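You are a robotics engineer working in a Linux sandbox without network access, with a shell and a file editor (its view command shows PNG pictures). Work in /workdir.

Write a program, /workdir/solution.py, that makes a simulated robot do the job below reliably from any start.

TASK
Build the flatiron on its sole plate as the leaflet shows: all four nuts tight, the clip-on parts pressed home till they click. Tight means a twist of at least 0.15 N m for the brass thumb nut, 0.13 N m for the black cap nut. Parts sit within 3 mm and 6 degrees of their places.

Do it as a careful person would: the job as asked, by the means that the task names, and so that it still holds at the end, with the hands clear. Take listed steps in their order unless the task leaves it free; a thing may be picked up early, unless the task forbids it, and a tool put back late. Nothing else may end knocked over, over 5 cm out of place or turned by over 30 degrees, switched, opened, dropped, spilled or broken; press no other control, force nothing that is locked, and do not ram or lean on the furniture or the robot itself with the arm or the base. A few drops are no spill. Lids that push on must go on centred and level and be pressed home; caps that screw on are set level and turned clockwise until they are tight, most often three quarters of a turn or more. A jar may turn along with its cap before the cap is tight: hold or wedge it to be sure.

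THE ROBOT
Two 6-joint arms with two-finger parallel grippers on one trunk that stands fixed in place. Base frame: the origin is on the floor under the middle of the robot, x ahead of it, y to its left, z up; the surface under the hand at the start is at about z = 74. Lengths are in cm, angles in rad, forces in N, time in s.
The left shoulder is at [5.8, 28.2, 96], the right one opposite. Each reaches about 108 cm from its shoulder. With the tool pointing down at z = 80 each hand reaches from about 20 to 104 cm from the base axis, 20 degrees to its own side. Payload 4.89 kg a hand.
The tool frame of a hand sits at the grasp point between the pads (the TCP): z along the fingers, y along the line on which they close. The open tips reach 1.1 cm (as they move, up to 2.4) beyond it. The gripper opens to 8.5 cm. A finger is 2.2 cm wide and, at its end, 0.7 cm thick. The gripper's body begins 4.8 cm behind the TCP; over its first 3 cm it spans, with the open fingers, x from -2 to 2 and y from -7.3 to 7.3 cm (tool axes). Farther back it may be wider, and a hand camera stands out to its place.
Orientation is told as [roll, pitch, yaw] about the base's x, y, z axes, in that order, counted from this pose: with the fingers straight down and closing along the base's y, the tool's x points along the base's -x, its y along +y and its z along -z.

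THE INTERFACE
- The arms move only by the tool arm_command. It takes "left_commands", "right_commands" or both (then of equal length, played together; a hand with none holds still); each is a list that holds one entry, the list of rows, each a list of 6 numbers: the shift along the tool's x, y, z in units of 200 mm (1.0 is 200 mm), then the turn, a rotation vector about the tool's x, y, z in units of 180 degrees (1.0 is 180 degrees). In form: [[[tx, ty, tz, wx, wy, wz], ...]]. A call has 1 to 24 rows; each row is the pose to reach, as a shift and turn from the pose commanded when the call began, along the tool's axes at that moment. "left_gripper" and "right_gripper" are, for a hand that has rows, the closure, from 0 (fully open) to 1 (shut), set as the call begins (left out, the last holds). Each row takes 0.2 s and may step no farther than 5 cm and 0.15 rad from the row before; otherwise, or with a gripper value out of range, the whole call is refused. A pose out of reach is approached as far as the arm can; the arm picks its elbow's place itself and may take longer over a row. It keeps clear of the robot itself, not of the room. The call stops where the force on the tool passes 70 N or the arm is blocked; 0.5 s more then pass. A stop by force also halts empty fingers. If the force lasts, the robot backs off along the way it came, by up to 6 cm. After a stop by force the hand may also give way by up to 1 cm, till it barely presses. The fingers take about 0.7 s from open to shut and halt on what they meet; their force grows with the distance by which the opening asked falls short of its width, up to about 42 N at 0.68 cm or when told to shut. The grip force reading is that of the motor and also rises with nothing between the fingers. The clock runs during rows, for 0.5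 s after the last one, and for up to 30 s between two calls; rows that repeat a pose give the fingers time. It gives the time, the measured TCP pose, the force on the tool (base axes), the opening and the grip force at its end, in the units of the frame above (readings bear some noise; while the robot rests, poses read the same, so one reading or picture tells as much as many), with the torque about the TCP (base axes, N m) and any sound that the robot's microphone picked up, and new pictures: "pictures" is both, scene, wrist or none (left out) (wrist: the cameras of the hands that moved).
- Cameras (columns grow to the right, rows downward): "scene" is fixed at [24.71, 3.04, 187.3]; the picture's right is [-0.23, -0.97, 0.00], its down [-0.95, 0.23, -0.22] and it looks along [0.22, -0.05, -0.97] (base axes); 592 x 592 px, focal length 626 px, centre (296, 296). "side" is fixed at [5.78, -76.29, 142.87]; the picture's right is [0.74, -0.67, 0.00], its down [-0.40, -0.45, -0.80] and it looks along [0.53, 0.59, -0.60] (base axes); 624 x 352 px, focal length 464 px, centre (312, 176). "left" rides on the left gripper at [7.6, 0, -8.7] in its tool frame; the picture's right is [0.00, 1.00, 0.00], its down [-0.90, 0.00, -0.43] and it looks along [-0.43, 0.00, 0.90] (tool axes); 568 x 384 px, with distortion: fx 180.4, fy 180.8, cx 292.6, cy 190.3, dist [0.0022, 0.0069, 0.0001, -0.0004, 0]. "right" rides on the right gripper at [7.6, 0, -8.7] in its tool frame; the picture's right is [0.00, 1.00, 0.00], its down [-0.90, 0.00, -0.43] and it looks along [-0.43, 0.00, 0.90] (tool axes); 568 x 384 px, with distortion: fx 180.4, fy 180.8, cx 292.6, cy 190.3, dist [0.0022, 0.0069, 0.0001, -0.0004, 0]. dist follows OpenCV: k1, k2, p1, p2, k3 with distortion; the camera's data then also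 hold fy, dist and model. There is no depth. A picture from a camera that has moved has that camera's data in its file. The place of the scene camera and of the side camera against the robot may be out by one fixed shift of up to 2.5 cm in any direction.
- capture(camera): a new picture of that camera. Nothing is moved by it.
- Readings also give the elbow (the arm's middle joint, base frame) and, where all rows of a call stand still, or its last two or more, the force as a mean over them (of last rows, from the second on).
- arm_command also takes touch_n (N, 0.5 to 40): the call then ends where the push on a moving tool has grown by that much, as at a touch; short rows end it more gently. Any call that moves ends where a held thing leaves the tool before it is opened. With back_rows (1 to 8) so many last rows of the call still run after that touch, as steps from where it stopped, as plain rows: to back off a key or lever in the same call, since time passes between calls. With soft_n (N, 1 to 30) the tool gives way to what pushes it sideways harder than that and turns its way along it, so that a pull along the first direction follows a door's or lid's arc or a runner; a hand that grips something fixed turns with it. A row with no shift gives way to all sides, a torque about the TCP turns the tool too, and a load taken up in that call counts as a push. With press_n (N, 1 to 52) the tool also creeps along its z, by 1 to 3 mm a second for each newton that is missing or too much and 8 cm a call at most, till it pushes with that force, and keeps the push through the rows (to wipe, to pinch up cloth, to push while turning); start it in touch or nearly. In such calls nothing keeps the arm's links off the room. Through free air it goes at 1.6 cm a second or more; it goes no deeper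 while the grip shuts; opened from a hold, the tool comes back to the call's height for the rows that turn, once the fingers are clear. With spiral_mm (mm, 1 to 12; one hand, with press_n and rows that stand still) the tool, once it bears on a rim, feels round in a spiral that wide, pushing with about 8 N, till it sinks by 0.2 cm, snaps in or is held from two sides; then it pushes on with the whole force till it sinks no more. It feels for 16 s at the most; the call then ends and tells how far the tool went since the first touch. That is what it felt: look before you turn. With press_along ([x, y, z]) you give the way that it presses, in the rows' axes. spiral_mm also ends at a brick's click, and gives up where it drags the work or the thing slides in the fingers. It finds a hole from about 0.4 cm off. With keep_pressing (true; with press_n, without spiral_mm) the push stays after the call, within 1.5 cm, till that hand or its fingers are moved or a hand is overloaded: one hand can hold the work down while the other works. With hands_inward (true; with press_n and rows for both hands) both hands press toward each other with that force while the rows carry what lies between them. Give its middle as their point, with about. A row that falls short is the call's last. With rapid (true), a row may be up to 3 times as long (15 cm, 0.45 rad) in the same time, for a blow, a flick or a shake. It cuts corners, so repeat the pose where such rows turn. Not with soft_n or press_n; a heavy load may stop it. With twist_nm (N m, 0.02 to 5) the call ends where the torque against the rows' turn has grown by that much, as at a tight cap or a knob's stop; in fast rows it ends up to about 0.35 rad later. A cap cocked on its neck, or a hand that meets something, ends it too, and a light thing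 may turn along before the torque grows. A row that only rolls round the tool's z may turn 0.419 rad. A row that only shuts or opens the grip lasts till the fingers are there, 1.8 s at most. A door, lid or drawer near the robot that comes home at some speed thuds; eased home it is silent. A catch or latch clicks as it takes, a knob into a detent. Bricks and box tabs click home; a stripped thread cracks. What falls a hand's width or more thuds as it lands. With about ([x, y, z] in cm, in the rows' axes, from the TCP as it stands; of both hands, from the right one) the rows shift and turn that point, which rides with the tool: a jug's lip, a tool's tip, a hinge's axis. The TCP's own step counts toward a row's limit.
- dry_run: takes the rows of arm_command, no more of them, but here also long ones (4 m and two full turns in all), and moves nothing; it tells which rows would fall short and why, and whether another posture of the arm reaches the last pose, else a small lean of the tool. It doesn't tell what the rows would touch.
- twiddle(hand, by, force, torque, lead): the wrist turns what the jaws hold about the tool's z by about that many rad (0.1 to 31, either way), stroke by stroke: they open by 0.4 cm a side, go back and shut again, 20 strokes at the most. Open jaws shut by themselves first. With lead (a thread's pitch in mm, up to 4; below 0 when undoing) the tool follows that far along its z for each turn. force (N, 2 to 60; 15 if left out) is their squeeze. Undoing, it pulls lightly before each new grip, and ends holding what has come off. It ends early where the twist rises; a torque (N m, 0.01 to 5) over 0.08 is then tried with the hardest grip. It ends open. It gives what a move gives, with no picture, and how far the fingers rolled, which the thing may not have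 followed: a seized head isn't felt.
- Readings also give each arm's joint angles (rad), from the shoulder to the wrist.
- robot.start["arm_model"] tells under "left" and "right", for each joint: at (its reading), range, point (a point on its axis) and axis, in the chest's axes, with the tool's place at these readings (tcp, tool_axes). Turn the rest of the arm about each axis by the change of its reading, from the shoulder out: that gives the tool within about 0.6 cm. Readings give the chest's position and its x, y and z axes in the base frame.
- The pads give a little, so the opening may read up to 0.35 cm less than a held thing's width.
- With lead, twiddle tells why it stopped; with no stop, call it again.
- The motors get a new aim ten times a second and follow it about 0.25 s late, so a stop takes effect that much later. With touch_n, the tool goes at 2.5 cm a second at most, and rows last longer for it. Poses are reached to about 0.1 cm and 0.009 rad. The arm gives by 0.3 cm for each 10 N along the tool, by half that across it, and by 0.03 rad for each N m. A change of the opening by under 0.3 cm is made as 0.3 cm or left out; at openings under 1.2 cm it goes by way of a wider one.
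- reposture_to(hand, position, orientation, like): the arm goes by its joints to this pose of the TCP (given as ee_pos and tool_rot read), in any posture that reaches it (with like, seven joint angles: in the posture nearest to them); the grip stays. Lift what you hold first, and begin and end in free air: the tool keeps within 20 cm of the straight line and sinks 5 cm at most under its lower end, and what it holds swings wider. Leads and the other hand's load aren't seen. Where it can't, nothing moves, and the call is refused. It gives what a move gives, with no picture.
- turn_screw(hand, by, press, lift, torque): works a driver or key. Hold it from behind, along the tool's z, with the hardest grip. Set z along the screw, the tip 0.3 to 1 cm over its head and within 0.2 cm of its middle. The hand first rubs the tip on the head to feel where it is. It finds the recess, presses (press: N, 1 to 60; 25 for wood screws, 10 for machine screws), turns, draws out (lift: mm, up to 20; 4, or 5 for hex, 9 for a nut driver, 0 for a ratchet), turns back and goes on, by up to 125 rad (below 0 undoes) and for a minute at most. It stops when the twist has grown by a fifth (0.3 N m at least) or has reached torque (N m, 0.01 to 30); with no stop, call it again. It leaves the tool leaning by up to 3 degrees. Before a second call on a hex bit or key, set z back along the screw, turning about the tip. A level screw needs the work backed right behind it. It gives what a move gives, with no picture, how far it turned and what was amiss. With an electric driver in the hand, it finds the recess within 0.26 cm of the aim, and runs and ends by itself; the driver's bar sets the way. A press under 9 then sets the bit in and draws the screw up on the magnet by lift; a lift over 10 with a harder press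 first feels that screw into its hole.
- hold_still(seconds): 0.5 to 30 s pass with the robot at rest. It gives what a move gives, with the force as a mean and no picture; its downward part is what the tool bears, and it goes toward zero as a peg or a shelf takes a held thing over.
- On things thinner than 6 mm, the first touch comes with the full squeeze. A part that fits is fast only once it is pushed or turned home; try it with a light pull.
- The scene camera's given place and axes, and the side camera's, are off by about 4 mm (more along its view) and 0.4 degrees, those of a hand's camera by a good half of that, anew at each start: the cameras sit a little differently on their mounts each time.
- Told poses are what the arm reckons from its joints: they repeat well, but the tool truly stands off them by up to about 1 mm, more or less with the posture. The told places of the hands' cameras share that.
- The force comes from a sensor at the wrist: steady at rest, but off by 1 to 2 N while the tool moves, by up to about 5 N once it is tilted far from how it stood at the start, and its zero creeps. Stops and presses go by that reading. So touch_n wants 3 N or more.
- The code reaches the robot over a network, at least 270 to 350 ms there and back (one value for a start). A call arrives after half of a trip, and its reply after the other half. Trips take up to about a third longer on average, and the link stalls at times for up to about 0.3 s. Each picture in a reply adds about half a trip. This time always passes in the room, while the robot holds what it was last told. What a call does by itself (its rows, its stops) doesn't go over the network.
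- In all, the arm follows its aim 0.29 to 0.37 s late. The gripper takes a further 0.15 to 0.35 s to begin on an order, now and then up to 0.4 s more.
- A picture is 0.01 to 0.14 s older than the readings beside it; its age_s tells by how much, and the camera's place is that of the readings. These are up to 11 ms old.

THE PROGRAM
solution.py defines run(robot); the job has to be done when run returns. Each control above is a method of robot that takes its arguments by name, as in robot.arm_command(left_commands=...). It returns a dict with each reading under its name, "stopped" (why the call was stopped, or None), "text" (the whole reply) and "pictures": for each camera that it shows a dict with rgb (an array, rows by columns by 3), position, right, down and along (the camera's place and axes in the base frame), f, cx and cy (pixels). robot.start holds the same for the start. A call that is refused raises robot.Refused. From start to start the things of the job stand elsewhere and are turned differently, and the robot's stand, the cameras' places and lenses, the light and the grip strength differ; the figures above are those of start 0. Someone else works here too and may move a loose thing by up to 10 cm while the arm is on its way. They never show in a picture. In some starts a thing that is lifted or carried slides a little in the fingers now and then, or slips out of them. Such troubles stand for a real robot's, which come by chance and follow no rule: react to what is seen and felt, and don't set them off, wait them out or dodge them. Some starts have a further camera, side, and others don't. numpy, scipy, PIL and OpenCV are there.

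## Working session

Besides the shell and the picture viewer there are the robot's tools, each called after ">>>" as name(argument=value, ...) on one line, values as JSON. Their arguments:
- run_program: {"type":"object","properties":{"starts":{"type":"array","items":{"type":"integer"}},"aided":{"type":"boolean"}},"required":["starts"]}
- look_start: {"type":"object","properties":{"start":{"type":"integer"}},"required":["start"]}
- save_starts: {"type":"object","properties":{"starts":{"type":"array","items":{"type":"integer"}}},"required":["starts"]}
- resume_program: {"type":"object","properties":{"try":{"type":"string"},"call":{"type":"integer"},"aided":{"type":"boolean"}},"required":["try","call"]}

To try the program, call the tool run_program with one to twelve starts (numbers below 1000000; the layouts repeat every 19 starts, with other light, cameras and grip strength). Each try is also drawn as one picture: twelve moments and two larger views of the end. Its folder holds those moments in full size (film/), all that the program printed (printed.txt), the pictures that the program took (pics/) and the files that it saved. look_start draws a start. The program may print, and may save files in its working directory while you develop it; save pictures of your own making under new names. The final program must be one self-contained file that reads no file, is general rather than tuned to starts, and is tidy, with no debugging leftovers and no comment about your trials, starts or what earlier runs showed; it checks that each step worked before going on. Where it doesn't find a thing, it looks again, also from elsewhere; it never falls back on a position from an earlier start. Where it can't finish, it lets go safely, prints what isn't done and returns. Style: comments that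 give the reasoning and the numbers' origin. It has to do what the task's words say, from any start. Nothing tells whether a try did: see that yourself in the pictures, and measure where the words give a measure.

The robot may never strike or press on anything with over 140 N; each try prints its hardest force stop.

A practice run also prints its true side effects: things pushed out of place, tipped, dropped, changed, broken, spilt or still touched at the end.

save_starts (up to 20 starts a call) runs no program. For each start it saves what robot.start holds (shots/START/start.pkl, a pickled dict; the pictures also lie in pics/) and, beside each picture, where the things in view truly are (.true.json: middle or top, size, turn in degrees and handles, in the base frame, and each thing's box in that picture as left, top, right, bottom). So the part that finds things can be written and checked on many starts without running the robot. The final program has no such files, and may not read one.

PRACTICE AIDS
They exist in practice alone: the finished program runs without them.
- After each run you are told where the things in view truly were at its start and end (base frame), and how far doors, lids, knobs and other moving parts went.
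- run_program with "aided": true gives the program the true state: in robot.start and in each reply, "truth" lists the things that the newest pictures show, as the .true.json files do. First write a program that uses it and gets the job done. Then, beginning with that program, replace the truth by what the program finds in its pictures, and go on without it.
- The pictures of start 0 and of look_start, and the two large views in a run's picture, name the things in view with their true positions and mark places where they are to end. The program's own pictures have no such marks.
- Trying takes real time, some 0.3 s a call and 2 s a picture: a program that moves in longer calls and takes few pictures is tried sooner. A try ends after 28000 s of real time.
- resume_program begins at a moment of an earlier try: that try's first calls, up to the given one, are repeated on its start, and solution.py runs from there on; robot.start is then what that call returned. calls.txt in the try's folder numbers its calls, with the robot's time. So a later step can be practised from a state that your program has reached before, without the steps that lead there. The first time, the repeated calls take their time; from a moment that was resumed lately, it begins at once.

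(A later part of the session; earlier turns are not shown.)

>>> run_program(starts=[0,1,2,3,4,5,6,7,8,9,10,11], aided=true)

```text
start 0: the program ran to its end; ended at 220 s after 130 calls; force stops 0; side effects: none; picture: runs/007_start0/film.png
truly, at the start (base frame, cm): heating element middle [45.0, 26.3, 76.0], turned -90.0 degrees; insulating plate middle [55.5, 26.3, 76.0], turned -90.0 degrees; pressure plate middle [65.7, 34.9, 76.0], turned 166.0 degrees; steel cover middle [69.3, -37.6, 76.6], turned 49.0 degrees; handle deck middle [53.8, -32.4, 76.1], turned -90.0 degrees; brass thumb nut middle [39.2, -7.3, 75.4], turned 138.0 degrees; brass thumb nut middle [44.9, 11.7, 75.4], turned 41.0 degrees; thermal fuse middle [45.5, -0.5, 76.1], turned -90.0 degrees; terminal block middle [50.1, -4.5, 75.4], turned 25.0 degrees; thermostat middle [40.9, 15.8, 75.8], turned -178.0 degrees; black cap nut middle [71.4, 20.1, 75.7], turned -3.0 degrees; black cap nut middle [63.1, 8.4, 75.7], turned -90.0 degrees; heat dial middle [68.1, 13.0, 75.5], turned 52.0 degrees; iron handle middle [43.8, -38.5, 76.3], turned 145.0 degrees; heel rest middle [73.5, -19.1, 75.5], turned 0.0 degrees; cord guard middle [71.0, -1.6, 75.6], turned 85.0 degrees
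truly, at the end (base frame, cm): heating element middle [45.0, 26.3, 76.0], turned -90.0 degrees; insulating plate middle [55.5, 26.3, 76.0], turned -90.0 degrees; pressure plate middle [65.7, 34.9, 76.0], turned 166.0 degrees; steel cover middle [69.3, -37.6, 76.6], turned 49.0 degrees; handle deck middle [53.8, -32.4, 76.1], turned -90.0 degrees; brass thumb nut middle [39.2, -7.3, 75.4], turned 138.0 degrees; brass thumb nut middle [44.9, 11.7, 75.4], turned 41.0 degrees; thermal fuse middle [45.5, -0.5, 76.1], turned -90.0 degrees; terminal block middle [50.1, -4.5, 75.4], turned 25.0 degrees; thermostat middle [40.9, 15.8, 75.8], turned -178.0 degrees; black cap nut middle [71.4, 20.1, 75.7], turned -3.0 degrees; black cap nut middle [70.7, 8.0, 75.7], turned -91.0 degrees; heat dial middle [68.1, 13.0, 75.5], turned 52.0 degrees; iron handle middle [43.8, -38.5, 76.3], turned 145.0 degrees; heel rest middle [73.5, -19.1, 75.5], turned 0.0 degrees; cord guard middle [71.0, -1.6, 75.6], turned 85.0 degrees
14:05:46 349.92724895477295

start 1: the program ran to its end; ended at 217 s after 130 calls; force stops 0; side effects: none; picture: runs/007_start1/film.png
truly, at the start (base frame, cm): heating element middle [45.0, 26.3, 76.0], turned -90.0 degrees; insulating plate middle [55.5, 26.3, 76.0], turned -90.0 degrees; pressure plate middle [57.3, 15.3, 75.5], turned 54.0 degrees; steel cover middle [69.8, -27.4, 76.6], turned 92.0 degrees; handle deck middle [53.8, -32.4, 76.1], turned -90.0 degrees; brass thumb nut middle [48.3, -0.3, 75.4], turned 177.0 degrees; brass thumb nut middle [41.5, -4.0, 75.4], turned -115.0 degrees; thermal fuse middle [45.5, -0.5, 76.1], turned -90.0 degrees; terminal block middle [41.0, 10.9, 75.4], turned 161.0 degrees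; thermostat middle [46.8, -16.3, 75.8], turned 177.0 degrees; black cap nut middle [70.0, 18.2, 75.7], turned 108.0 degrees; black cap nut middle [65.4, -10.4, 75.7], turned 93.0 degrees; heat dial middle [47.6, -7.0, 75.5], turned -16.0 degrees; iron handle middle [38.4, -34.4, 76.3], turned 87.0 degrees; heel rest middle [71.5, -11.1, 75.6], turned 169.0 degrees; cord guard middle [53.1, -16.8, 75.6], turned -77.0 degrees
truly, at the end (base frame, cm): heating element middle [45.0, 26.3, 76.0], turned -90.0 degrees; insulating plate middle [55.5, 26.3, 76.0], turned -90.0 degrees; pressure plate middle [57.3, 15.3, 75.5], turned 54.0 degrees; steel cover middle [69.8, -27.4, 76.6], turned 92.0 degrees; handle deck middle [53.8, -32.4, 76.1], turned -90.0 degrees; brass thumb nut middle [48.3, -0.3, 75.4], turned 177.0 degrees; brass thumb nut middle [41.5, -4.0, 75.4], turned -115.0 degrees; thermal fuse middle [45.5, -0.5, 76.1], turned -90.0 degrees; terminal block middle [41.0, 10.9, 75.4], turned 161.0 degrees; thermostat middle [46.8, -16.3, 75.8], turned 177.0 degrees; black cap nut middle [70.0, 18.2, 75.7], turned 108.0 degrees; black cap nut middle [65.4, -10.4, 75.7], turned 93.0 degrees; heat dial middle [47.6, -7.0, 75.5], turned -16.0 degrees; iron handle middle [38.4, -34.4, 76.3], turned 87.0 degrees; heel rest middle [71.5, -11.1, 75.6], turned 169.0 degrees; cord guard middle [53.1, -16.8, 75.6], turned -77.0 degrees
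14:05:48 336.286438703537

start 2: the program ran to its end; ended at 212 s after 130 calls; force stops 0; side effects: none; picture: runs/007_start2/film.png
truly, at the start (base frame, cm): heating element middle [40.0, 16.3, 76.0], turned -90.0 degrees; insulating plate middle [50.5, 16.3, 76.0], turned -90.0 degrees; pressure plate middle [37.2, 7.0, 75.9], turned -54.0 degrees; steel cover middle [60.8, -42.9, 76.6], turned -90.0 degrees; handle deck middle [48.8, -42.4, 76.1], turned -90.0 degrees; brass thumb nut middle [32.6, -24.1, 75.0], turned 97.0 degrees; brass thumb nut middle [57.4, 7.3, 75.4], turned 31.0 degrees; thermal fuse middle [40.5, -10.5, 76.1], turned -90.0 degrees; terminal block middle [50.9, -26.9, 75.4], turned 169.0 degrees; thermostat middle [60.9, -14.4, 75.8], turned -158.0 degrees; black cap nut middle [37.5, -4.4, 75.7], turned 40.0 degrees; black cap nut middle [60.6, -1.8, 75.7], turned -179.0 degrees; heat dial middle [58.1, 16.9, 75.5], turned -113.0 degrees; iron handle middle [39.5, -36.1, 76.3], turned 98.0 degrees; heel rest middle [63.4, -30.1, 75.6], turned -93.0 degrees; cord guard middle [31.9, -39.9, 74.7], turned 42.0 degrees
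truly, at the end (base frame, cm): heating element middle [40.0, 16.3, 76.0], turned -90.0 degrees; insulating plate middle [50.5, 16.3, 76.0], turned -90.0 degrees; pressure plate middle [37.2, 7.0, 75.9], turned -54.0 degrees; steel cover middle [60.8, -42.9, 76.6], turned -90.0 degrees; handle deck middle [48.8, -42.4, 76.1], turned -90.0 degrees; brass thumb nut middle [32.6, -24.1, 75.0], turned 97.0 degrees; brass thumb nut middle [57.4, 7.3, 75.4], turned 31.0 degrees; thermal fuse middle [40.5, -10.5, 76.1], turned -90.0 degrees; terminal block middle [50.9, -26.9, 75.4], turned 169.0 degrees; thermostat middle [60.9, -14.4, 75.8], turned -158.0 degrees; black cap nut middle [37.5, -4.4, 75.7], turned 40.0 degrees; black cap nut middle [60.6, -1.8, 75.7], turned -179.0 degrees; heat dial middle [58.1, 16.9, 75.5], turned -113.0 degrees; iron handle middle [39.5, -36.1, 76.3], turned 98.0 degrees; heel rest middle [63.4, -30.1, 75.6], turned -93.0 degrees; cord guard middle [31.9, -39.9, 74.7], turned 42.0 degrees
14:04:42 344.3040294647217

start 3: the program ran to its end; ended at 211 s after 130 calls; force stops 0; side effects: none; picture: runs/007_start3/film.png
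truly, at the start (base frame, cm): heating element middle [60.0, 16.3, 76.0], turned -90.0 degrees; insulating plate middle [70.5, 16.3, 76.0], turned -90.0 degrees; pressure plate middle [83.1, 21.5, 76.4], turned -143.0 degrees; steel cover middle [85.3, -42.8, 76.6], turned -70.0 degrees; handle deck middle [68.8, -42.4, 76.1], turned -90.0 degrees; brass thumb nut middle [54.8, -13.8, 75.4], turned 24.0 degrees; brass thumb nut middle [56.6, -5.6, 75.4], turned 178.0 degrees; thermal fuse middle [60.5, -10.5, 76.1], turned -90.0 degrees; terminal block middle [62.4, -47.8, 75.4], turned 23.0 degrees; thermostat middle [67.6, 4.6, 75.8], turned -64.0 degrees; black cap nut middle [75.8, 3.1, 75.7], turned 128.0 degrees; black cap nut middle [68.0, -28.8, 75.7], turned -178.0 degrees; heat dial middle [88.4, -4.2, 75.4], turned 156.0 degrees; iron handle middle [54.1, -43.6, 76.3], turned -83.0 degrees; heel rest middle [72.5, -0.1, 75.6], turned 92.0 degrees; cord guard middle [62.6, -21.4, 75.6], turned -179.0 degrees
truly, at the end (base frame, cm): heating element middle [60.0, 16.3, 76.0], turned -90.0 degrees; insulating plate middle [70.5, 16.3, 76.0], turned -90.0 degrees; pressure plate middle [83.7, 17.5, 75.5], turned -149.0 degrees; steel cover middle [85.3, -42.8, 76.6], turned -70.0 degrees; handle deck middle [68.8, -42.4, 76.1], turned -90.0 degrees; brass thumb nut middle [54.8, -13.8, 75.4], turned 24.0 degrees; brass thumb nut middle [56.6, -5.6, 75.4], turned 178.0 degrees; thermal fuse middle [60.5, -10.5, 76.1], turned -90.0 degrees; terminal block middle [62.4, -47.8, 75.4], turned 19.0 degrees; thermostat middle [67.6, 4.5, 75.8], turned -64.0 degrees; black cap nut middle [75.8, 3.1, 75.7], turned 128.0 degrees; black cap nut middle [68.0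, -28.8, 75.7], turned -178.0 degrees; heat dial middle [88.4, -4.2, 75.4], turned 156.0 degrees; iron handle middle [54.1, -43.6, 76.3], turned -83.0 degrees; heel rest middle [72.5, -0.1, 75.6], turned 91.0 degrees; cord guard middle [62.6, -21.4, 75.6], turned -179.0 degrees
14:04:42 360.8231587409973

start 4: the program ran to its end; ended at 232 s after 130 calls; force stops 0; side effects: none; picture: runs/007_start4/film.png
truly, at the start (base frame, cm): heating element middle [55.0, 16.3, 76.0], turned -90.0 degrees; insulating plate middle [65.5, 16.3, 76.0], turned -90.0 degrees; pressure plate middle [79.4, 12.3, 76.4], turned 143.0 degrees; steel cover middle [80.6, -46.9, 76.6], turned -160.0 degrees; handle deck middle [63.8, -42.4, 76.1], turned -90.0 degrees; brass thumb nut middle [51.6, -5.1, 75.4], turned -5.0 degrees; brass thumb nut middle [49.4, -31.4, 75.4], turned -96.0 degrees; thermal fuse middle [55.5, -10.5, 76.1], turned -90.0 degrees; terminal block middle [50.2, -39.6, 75.4], turned -120.0 degrees; thermostat middle [78.9, -21.0, 75.8], turned 39.0 degrees; black cap nut middle [82.3, 2.0, 75.7], turned -26.0 degrees; black cap nut middle [50.5, -19.3, 75.7], turned 125.0 degrees; heat dial middle [71.4, -28.2, 75.5], turned -98.0 degrees; iron handle middle [60.8, -37.0, 77.3], turned -94.0 degrees; heel rest middle [78.1, -34.0, 75.6], turned -78.0 degrees; cord guard middle [55.4, -5.8, 75.6], turned -96.0 degrees
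truly, at the end (base frame, cm): heating element middle [55.0, 16.3, 76.0], turned -90.0 degrees; insulating plate middle [65.5, 16.3, 76.0], turned -90.0 degrees; pressure plate middle [79.4, 12.3, 76.4], turned 143.0 degrees; steel cover middle [80.6, -46.9, 76.6], turned -160.0 degrees; handle deck middle [63.8, -42.4, 76.1], turned -90.0 degrees; brass thumb nut middle [51.6, -5.1, 75.4], turned -5.0 degrees; brass thumb nut middle [49.4, -31.4, 75.4], turned -96.0 degrees; thermal fuse middle [55.5, -10.5, 76.1], turned -90.0 degrees; terminal block middle [50.2, -39.6, 75.4], turned -120.0 degrees; thermostat middle [78.9, -21.0, 75.8], turned 39.0 degrees; black cap nut middle [82.3, 2.0, 75.7], turned -26.0 degrees; black cap nut middle [50.5, -19.3, 75.7], turned 125.0 degrees; heat dial middle [71.4, -28.2, 75.5], turned -98.0 degrees; iron handle middle [60.8, -37.0, 77.3], turned -94.0 degrees; heel rest middle [78.1, -34.0, 75.6], turned -78.0 degrees; cord guard middle [55.4, -5.8, 75.6], turned -96.0 degrees
14:05:12 368.4421236515045

start 5: the program ran to its end; ended at 215 s after 130 calls; force stops 0; side effects: none; picture: runs/007_start5/film.png
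truly, at the start (base frame, cm): heating element middle [50.0, 26.3, 76.0], turned -90.0 degrees; insulating plate middle [60.5, 26.3, 76.0], turned -90.0 degrees; pressure plate middle [75.4, 15.5, 75.5], turned 136.0 degrees; steel cover middle [76.8, -36.3, 76.6], turned -28.0 degrees; handle deck middle [58.8, -32.4, 76.1], turned -90.0 degrees; brass thumb nut middle [45.8, -15.8, 75.4], turned 29.0 degrees; brass thumb nut middle [64.1, 11.3, 75.4], turned 38.0 degrees; thermal fuse middle [50.5, -0.5, 76.1], turned -90.0 degrees; terminal block middle [43.2, -24.9, 75.2], turned -180.0 degrees; thermostat middle [50.4, 11.1, 75.8], turned 70.0 degrees; black cap nut middle [58.4, 37.5, 75.7], turned 142.0 degrees; black cap nut middle [56.1, 16.4, 75.7], turned -87.0 degrees; heat dial middle [43.6, 5.7, 75.4], turned -120.0 degrees; iron handle middle [48.0, -39.4, 76.3], turned -94.0 degrees; heel rest middle [66.7, -17.9, 75.6], turned -96.0 degrees; cord guard middle [75.1, 4.5, 75.6], turned 173.0 degrees
truly, at the end (base frame, cm): heating element middle [50.0, 26.3, 76.0], turned -90.0 degrees; insulating plate middle [60.5, 26.3, 76.0], turned -90.0 degrees; pressure plate middle [75.4, 15.5, 75.5], turned 136.0 degrees; steel cover middle [76.8, -36.3, 76.6], turned -28.0 degrees; handle deck middle [58.8, -32.4, 76.1], turned -90.0 degrees; brass thumb nut middle [45.8, -15.8, 75.4], turned 29.0 degrees; brass thumb nut middle [64.1, 11.3, 75.4], turned 38.0 degrees; thermal fuse middle [50.5, -0.5, 76.1], turned -90.0 degrees; terminal block middle [43.2, -24.9, 75.2], turned -180.0 degrees; thermostat middle [50.4, 11.1, 75.8], turned 70.0 degrees; black cap nut middle [58.4, 37.5, 75.7], turned 142.0 degrees; black cap nut middle [56.1, 16.4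, 75.7], turned -87.0 degrees; heat dial middle [43.6, 5.7, 75.4], turned -120.0 degrees; iron handle middle [48.0, -39.4, 76.3], turned -94.0 degrees; heel rest middle [66.7, -17.9, 75.6], turned -96.0 degrees; cord guard middle [75.1, 4.5, 75.6], turned 173.0 degrees
14:04:38 352.10498046875

start 6: the program ran to its end; ended at 213 s after 130 calls; force stops 0; side effects: none; picture: runs/007_start6/film.png
truly, at the start (base frame, cm): heating element middle [55.0, 26.3, 76.0], turned -90.0 degrees; insulating plate middle [65.5, 26.3, 76.0], turned -90.0 degrees; pressure plate middle [80.2, 33.3, 76.4], turned 35.0 degrees; steel cover middle [78.9, -36.1, 76.6], turned -180.0 degrees; handle deck middle [63.8, -32.4, 76.1], turned -90.0 degrees; brass thumb nut middle [68.5, 16.1, 75.4], turned 162.0 degrees; brass thumb nut middle [77.0, 15.5, 75.4], turned -101.0 degrees; thermal fuse middle [55.5, -0.5, 76.1], turned -90.0 degrees; terminal block middle [59.1, 8.5, 75.4], turned 17.0 degrees; thermostat middle [48.7, -22.5, 75.3], turned 121.0 degrees; black cap nut middle [78.5, 20.5, 75.7], turned -118.0 degrees; black cap nut middle [69.0, -17.1, 75.7], turned 41.0 degrees; heat dial middle [48.6, 0.8, 75.4], turned -158.0 degrees; iron handle middle [53.1, -39.7, 76.3], turned -176.0 degrees; heel rest middle [80.3, -0.1, 75.6], turned 140.0 degrees; cord guard middle [64.5, 13.5, 75.6], turned 100.0 degrees
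truly, at the end (base frame, cm): heating element middle [55.0, 26.3, 76.0], turned -90.0 degrees; insulating plate middle [65.5, 26.3, 76.0], turned -90.0 degrees; pressure plate middle [80.2, 33.3, 76.4], turned 35.0 degrees; steel cover middle [78.9, -36.1, 76.6], turned -180.0 degrees; handle deck middle [63.8, -32.4, 76.1], turned -90.0 degrees; brass thumb nut middle [68.5, 16.1, 75.4], turned 162.0 degrees; brass thumb nut middle [77.0, 15.5, 75.4], turned -101.0 degrees; thermal fuse middle [55.5, -0.5, 76.1], turned -90.0 degrees; terminal block middle [59.1, 8.5, 75.4], turned 17.0 degrees; thermostat middle [48.7, -22.5, 75.3], turned 121.0 degrees; black cap nut middle [78.5, 20.5, 75.7], turned -118.0 degrees; black cap nut middle [69.0, -17.1, 75.7], turned 41.0 degrees; heat dial middle [48.6, 0.8, 75.4], turned -158.0 degrees; iron handle middle [53.1, -39.7, 76.3], turned -176.0 degrees; heel rest middle [80.3, -0.1, 75.6], turned 140.0 degrees; cord guard middle [64.5, 13.5, 75.6], turned 100.0 degrees
14:05:12 350.97919368743896

start 7: the program ran to its end; ended at 223 s after 130 calls; force stops 0; side effects: none; picture: runs/007_start7/film.png
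truly, at the start (base frame, cm): heating element middle [55.0, 21.3, 76.0], turned -90.0 degrees; insulating plate middle [65.5, 21.3, 76.0], turned -90.0 degrees; pressure plate middle [80.9, 7.8, 75.5], turned 67.0 degrees; steel cover middle [82.4, -41.3, 76.6], turned -21.0 degrees; handle deck middle [63.8, -37.4, 76.1], turned -90.0 degrees; brass thumb nut middle [47.9, -19.1, 75.0], turned 86.0 degrees; brass thumb nut middle [77.1, -0.1, 75.4], turned -21.0 degrees; thermal fuse middle [55.5, -5.5, 76.1], turned -90.0 degrees; terminal block middle [50.7, -1.0, 75.4], turned -112.0 degrees; thermostat middle [70.1, 5.9, 75.8], turned 102.0 degrees; black cap nut middle [57.5, -16.0, 75.7], turned -173.0 degrees; black cap nut middle [72.2, -22.9, 75.7], turned -24.0 degrees; heat dial middle [48.6, -7.2, 75.4], turned 71.0 degrees; iron handle middle [53.9, -43.2, 76.3], turned 104.0 degrees; heel rest middle [82.1, -15.8, 75.6], turned -172.0 degrees; cord guard middle [75.8, -19.6, 75.6], turned 132.0 degrees
truly, at the end (base frame, cm): heating element middle [55.0, 21.3, 76.0], turned -90.0 degrees; insulating plate middle [65.5, 21.3, 76.0], turned -90.0 degrees; pressure plate middle [80.9, 7.8, 75.5], turned 67.0 degrees; steel cover middle [82.4, -41.3, 76.6], turned -21.0 degrees; handle deck middle [63.8, -37.4, 76.1], turned -90.0 degrees; brass thumb nut middle [47.9, -19.1, 75.0], turned 86.0 degrees; brass thumb nut middle [77.1, -0.1, 75.4], turned -21.0 degrees; thermal fuse middle [55.5, -5.5, 76.1], turned -90.0 degrees; terminal block middle [50.7, -1.0, 75.4], turned -112.0 degrees; thermostat middle [70.1, 5.9, 75.8], turned 102.0 degrees; black cap nut middle [57.5, -16.0, 75.7], turned -173.0 degrees; black cap nut middle [72.2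, -22.9, 75.7], turned -24.0 degrees; heat dial middle [48.6, -7.2, 75.4], turned 71.0 degrees; iron handle middle [53.9, -43.2, 76.3], turned 104.0 degrees; heel rest middle [82.1, -15.8, 75.6], turned -172.0 degrees; cord guard middle [75.8, -19.6, 75.6], turned 132.0 degrees
14:05:11 363.02778339385986

start 8: the program ran to its end; ended at 219 s after 130 calls; force stops 0; side effects: none; picture: runs/007_start8/film.png
truly, at the start (base frame, cm): heating element middle [50.0, 21.3, 76.0], turned -90.0 degrees; insulating plate middle [60.5, 21.3, 76.0], turned -90.0 degrees; pressure plate middle [74.6, 30.4, 76.1], turned 67.0 degrees; steel cover middle [70.8, -37.9, 76.6], turned -90.0 degrees; handle deck middle [58.8, -37.4, 76.1], turned -90.0 degrees; brass thumb nut middle [43.2, 19.8, 75.0], turned 155.0 degrees; brass thumb nut middle [46.7, -12.7, 75.4], turned 144.0 degrees; thermal fuse middle [50.5, -5.5, 76.1], turned -90.0 degrees; terminal block middle [41.8, -4.6, 74.5], turned 180.0 degrees; thermostat middle [43.9, -23.7, 75.2], turned 87.0 degrees; black cap nut middle [77.4, 3.5, 75.7], turned 149.0 degrees; black cap nut middle [44.7, -17.3, 75.7], turned 122.0 degrees; heat dial middle [53.2, 1.6, 75.5], turned -165.0 degrees; iron handle middle [46.9, -34.5, 76.3], turned -47.0 degrees; heel rest middle [75.5, -18.3, 75.6], turned 113.0 degrees; cord guard middle [69.5, 15.4, 75.6], turned -117.0 degrees
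truly, at the end (base frame, cm): heating element middle [50.0, 21.3, 76.0], turned -90.0 degrees; insulating plate middle [60.5, 21.3, 76.0], turned -90.0 degrees; pressure plate middle [74.6, 30.4, 76.1], turned 67.0 degrees; steel cover middle [70.8, -37.9, 76.6], turned -90.0 degrees; handle deck middle [58.8, -37.4, 76.1], turned -90.0 degrees; brass thumb nut middle [43.2, 19.8, 75.0], turned 155.0 degrees; brass thumb nut middle [46.7, -12.7, 75.4], turned 144.0 degrees; thermal fuse middle [50.5, -5.5, 76.1], turned -90.0 degrees; terminal block middle [41.8, -4.6, 74.5], turned 180.0 degrees; thermostat middle [43.9, -23.7, 75.2], turned 87.0 degrees; black cap nut middle [77.4, 3.5, 75.7], turned 149.0 degrees; black cap nut middle [44.7, -17.3, 75.7], turned 122.0 degrees; heat dial middle [53.2, 1.6, 75.5], turned -165.0 degrees; iron handle middle [46.9, -34.5, 76.3], turned -47.0 degrees; heel rest middle [75.5, -18.3, 75.6], turned 113.0 degrees; cord guard middle [69.5, 15.4, 75.6], turned -117.0 degrees
14:05:47 352.0432765483856

start 9: the program ran to its end; ended at 224 s after 130 calls; force stops 0; side effects: none; picture: runs/007_start9/film.png
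truly, at the start (base frame, cm): heating element middle [50.0, 36.3, 76.0], turned -90.0 degrees; insulating plate middle [60.5, 36.3, 76.0], turned -90.0 degrees; pressure plate middle [76.9, 38.1, 75.9], turned -37.0 degrees; steel cover middle [79.0, -26.6, 76.6], turned 10.0 degrees; handle deck middle [58.8, -22.4, 76.1], turned -90.0 degrees; brass thumb nut middle [70.1, 24.0, 75.4], turned -75.0 degrees; brass thumb nut middle [79.2, 3.5, 75.0], turned 92.0 degrees; thermal fuse middle [50.5, 9.5, 76.1], turned -90.0 degrees; terminal block middle [54.2, 13.2, 75.4], turned 13.0 degrees; thermostat middle [62.2, 21.5, 75.8], turned 165.0 degrees; black cap nut middle [55.5, 21.5, 75.7], turned 58.0 degrees; black cap nut middle [68.0, -7.0, 75.7], turned 15.0 degrees; heat dial middle [73.8, 14.2, 75.5], turned 113.0 degrees; iron handle middle [46.3, -19.8, 76.3], turned 112.0 degrees; heel rest middle [58.1, -8.2, 75.6], turned 19.0 degrees; cord guard middle [53.9, 2.6, 75.6], turned -154.0 degrees
truly, at the end (base frame, cm): heating element middle [50.0, 36.3, 76.0], turned -90.0 degrees; insulating plate middle [60.5, 36.3, 76.0], turned -90.0 degrees; pressure plate middle [76.9, 38.1, 75.9], turned -37.0 degrees; steel cover middle [79.0, -26.6, 76.6], turned 10.0 degrees; handle deck middle [58.8, -22.4, 76.1], turned -90.0 degrees; brass thumb nut middle [70.1, 24.0, 75.4], turned -75.0 degrees; brass thumb nut middle [79.2, 3.5, 75.0], turned 92.0 degrees; thermal fuse middle [50.5, 9.5, 76.1], turned -90.0 degrees; terminal block middle [54.2, 13.2, 75.4], turned 13.0 degrees; thermostat middle [68.8, 20.0, 75.8], turned 162.0 degrees; black cap nut middle [55.5, 21.5, 75.7], turned 58.0 degrees; black cap nut middle [68.0, -7.0, 75.7], turned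 15.0 degrees; heat dial middle [73.8, 14.2, 75.5], turned 113.0 degrees; iron handle middle [46.3, -19.8, 76.3], turned 112.0 degrees; heel rest middle [58.1, -8.2, 75.6], turned 19.0 degrees; cord guard middle [53.9, 2.6, 75.6], turned -154.0 degrees
14:04:43 369.24374556541443

start 10: the program ran to its end; ended at 212 s after 130 calls; force stops 0; side effects: none; picture: runs/007_start10/film.png
truly, at the start (base frame, cm): heating element middle [55.0, 21.3, 76.0], turned -90.0 degrees; insulating plate middle [65.5, 21.3, 76.0], turned -90.0 degrees; pressure plate middle [77.3, 26.3, 76.2], turned -23.0 degrees; steel cover middle [83.2, -44.1, 76.6], turned -65.0 degrees; handle deck middle [63.8, -37.4, 76.1], turned -90.0 degrees; brass thumb nut middle [76.0, -11.3, 75.4], turned -21.0 degrees; brass thumb nut middle [59.7, -7.3, 75.4], turned 167.0 degrees; thermal fuse middle [55.5, -5.5, 76.1], turned -90.0 degrees; terminal block middle [76.9, -28.3, 75.4], turned 17.0 degrees; thermostat middle [73.0, -25.7, 75.8], turned 40.0 degrees; black cap nut middle [78.3, 13.2, 75.7], turned 28.0 degrees; black cap nut middle [51.7, -7.3, 75.7], turned -103.0 degrees; heat dial middle [57.1, -15.9, 75.5], turned -59.0 degrees; iron handle middle [58.9, -24.4, 76.3], turned 0.0 degrees; heel rest middle [63.1, 5.7, 75.6], turned 31.0 degrees; cord guard middle [85.8, 18.5, 74.7], turned -138.0 degrees
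truly, at the end (base frame, cm): heating element middle [55.0, 15.4, 76.0], turned -90.0 degrees; insulating plate middle [65.5, 15.4, 76.0], turned -90.0 degrees; pressure plate middle [77.3, 20.3, 76.2], turned -23.0 degrees; steel cover middle [83.2, -50.0, 76.6], turned -65.0 degrees; handle deck middle [63.8, -43.3, 76.1], turned -90.0 degrees; brass thumb nut middle [76.0, -17.2, 75.4], turned -21.0 degrees; brass thumb nut middle [59.7, -13.3, 75.4], turned 167.0 degrees; thermal fuse middle [55.5, -11.4, 76.1], turned -90.0 degrees; terminal block middle [76.9, -34.3, 75.4], turned 6.0 degrees; thermostat middle [73.1, -31.7, 75.8], turned 40.0 degrees; black cap nut middle [78.3, 7.3, 75.7], turned 28.0 degrees; black cap nut middle [51.7, -13.3, 75.7], turned -103.0 degrees; heat dial middle [57.1, -21.8, 75.5], turned -60.0 degrees; iron handle middle [58.9, -30.3, 76.3], turned 0.0 degrees; heel rest middle [63.1, -0.2, 75.6], turned 30.0 degrees; cord guard middle [85.8, 18.5, 74.7], turned -138.0 degrees
14:05:15 370.2020888328552

start 11: the program ran to its end; ended at 214 s after 130 calls; force stops 0; side effects: none; picture: runs/007_start11/film.png
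truly, at the start (base frame, cm): heating element middle [40.0, 31.3, 76.0], turned -90.0 degrees; insulating plate middle [50.5, 31.3, 76.0], turned -90.0 degrees; pressure plate middle [60.7, 21.2, 76.0], turned -102.0 degrees; steel cover middle [62.5, -31.6, 76.6], turned 76.0 degrees; handle deck middle [48.8, -27.4, 76.1], turned -90.0 degrees; brass thumb nut middle [32.7, -1.5, 75.0], turned -98.0 degrees; brass thumb nut middle [50.5, -13.4, 75.4], turned -81.0 degrees; thermal fuse middle [40.5, 4.5, 76.1], turned -90.0 degrees; terminal block middle [55.0, -15.8, 75.4], turned 5.0 degrees; thermostat middle [61.8, -6.0, 75.8], turned 101.0 degrees; black cap nut middle [69.1, 4.9, 75.2], turned -139.0 degrees; black cap nut middle [52.4, 15.4, 75.7], turned 80.0 degrees; heat dial middle [61.9, 9.0, 75.5], turned -32.0 degrees; iron handle middle [39.5, -26.7, 78.5], turned -90.0 degrees; heel rest middle [64.7, -18.5, 75.6], turned -84.0 degrees; cord guard middle [69.1, 20.1, 75.2], turned 43.0 degrees
truly, at the end (base frame, cm): heating element middle [40.0, 31.3, 76.0], turned -90.0 degrees; insulating plate middle [50.5, 31.3, 76.0], turned -90.0 degrees; pressure plate middle [60.7, 21.2, 76.0], turned -102.0 degrees; steel cover middle [62.5, -31.6, 76.6], turned 76.0 degrees; handle deck middle [48.8, -27.4, 76.1], turned -90.0 degrees; brass thumb nut middle [32.7, -1.5, 75.0], turned -98.0 degrees; brass thumb nut middle [50.5, -13.4, 75.4], turned -81.0 degrees; thermal fuse middle [40.5, 4.5, 76.1], turned -90.0 degrees; terminal block middle [55.0, -15.8, 75.4], turned 5.0 degrees; thermostat middle [61.8, -6.0, 75.8], turned 101.0 degrees; black cap nut middle [69.1, 4.9, 75.2], turned -139.0 degrees; black cap nut middle [55.1, 19.9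, 75.7], turned 94.0 degrees; heat dial middle [61.9, 9.0, 75.5], turned -32.0 degrees; iron handle middle [39.5, -26.7, 78.5], turned -90.0 degrees; heel rest middle [64.7, -18.5, 75.6], turned -84.0 degrees; cord guard middle [69.1, 20.1, 75.2], turned 43.0 degrees
14:05:47 348.186407327652
```

```bash
cd /workdir; ls; wc -l src/*.py *.py
```

```text
X18.pkl
__pycache__
calib2.py
calib3.py
calib_dims.py
dev.py
dv.py
mot.py
ov.py
pics
runs
shots
solution.py
src
start0
up.py
v
  164 src/a_geo.py
   99 src/c_view.py
   18 calib2.py
   29 calib3.py
  103 calib_dims.py
    4 dev.py
   28 dv.py
   32 mot.py
   14 ov.py
   50 solution.py
    7 up.py
  548 total
```

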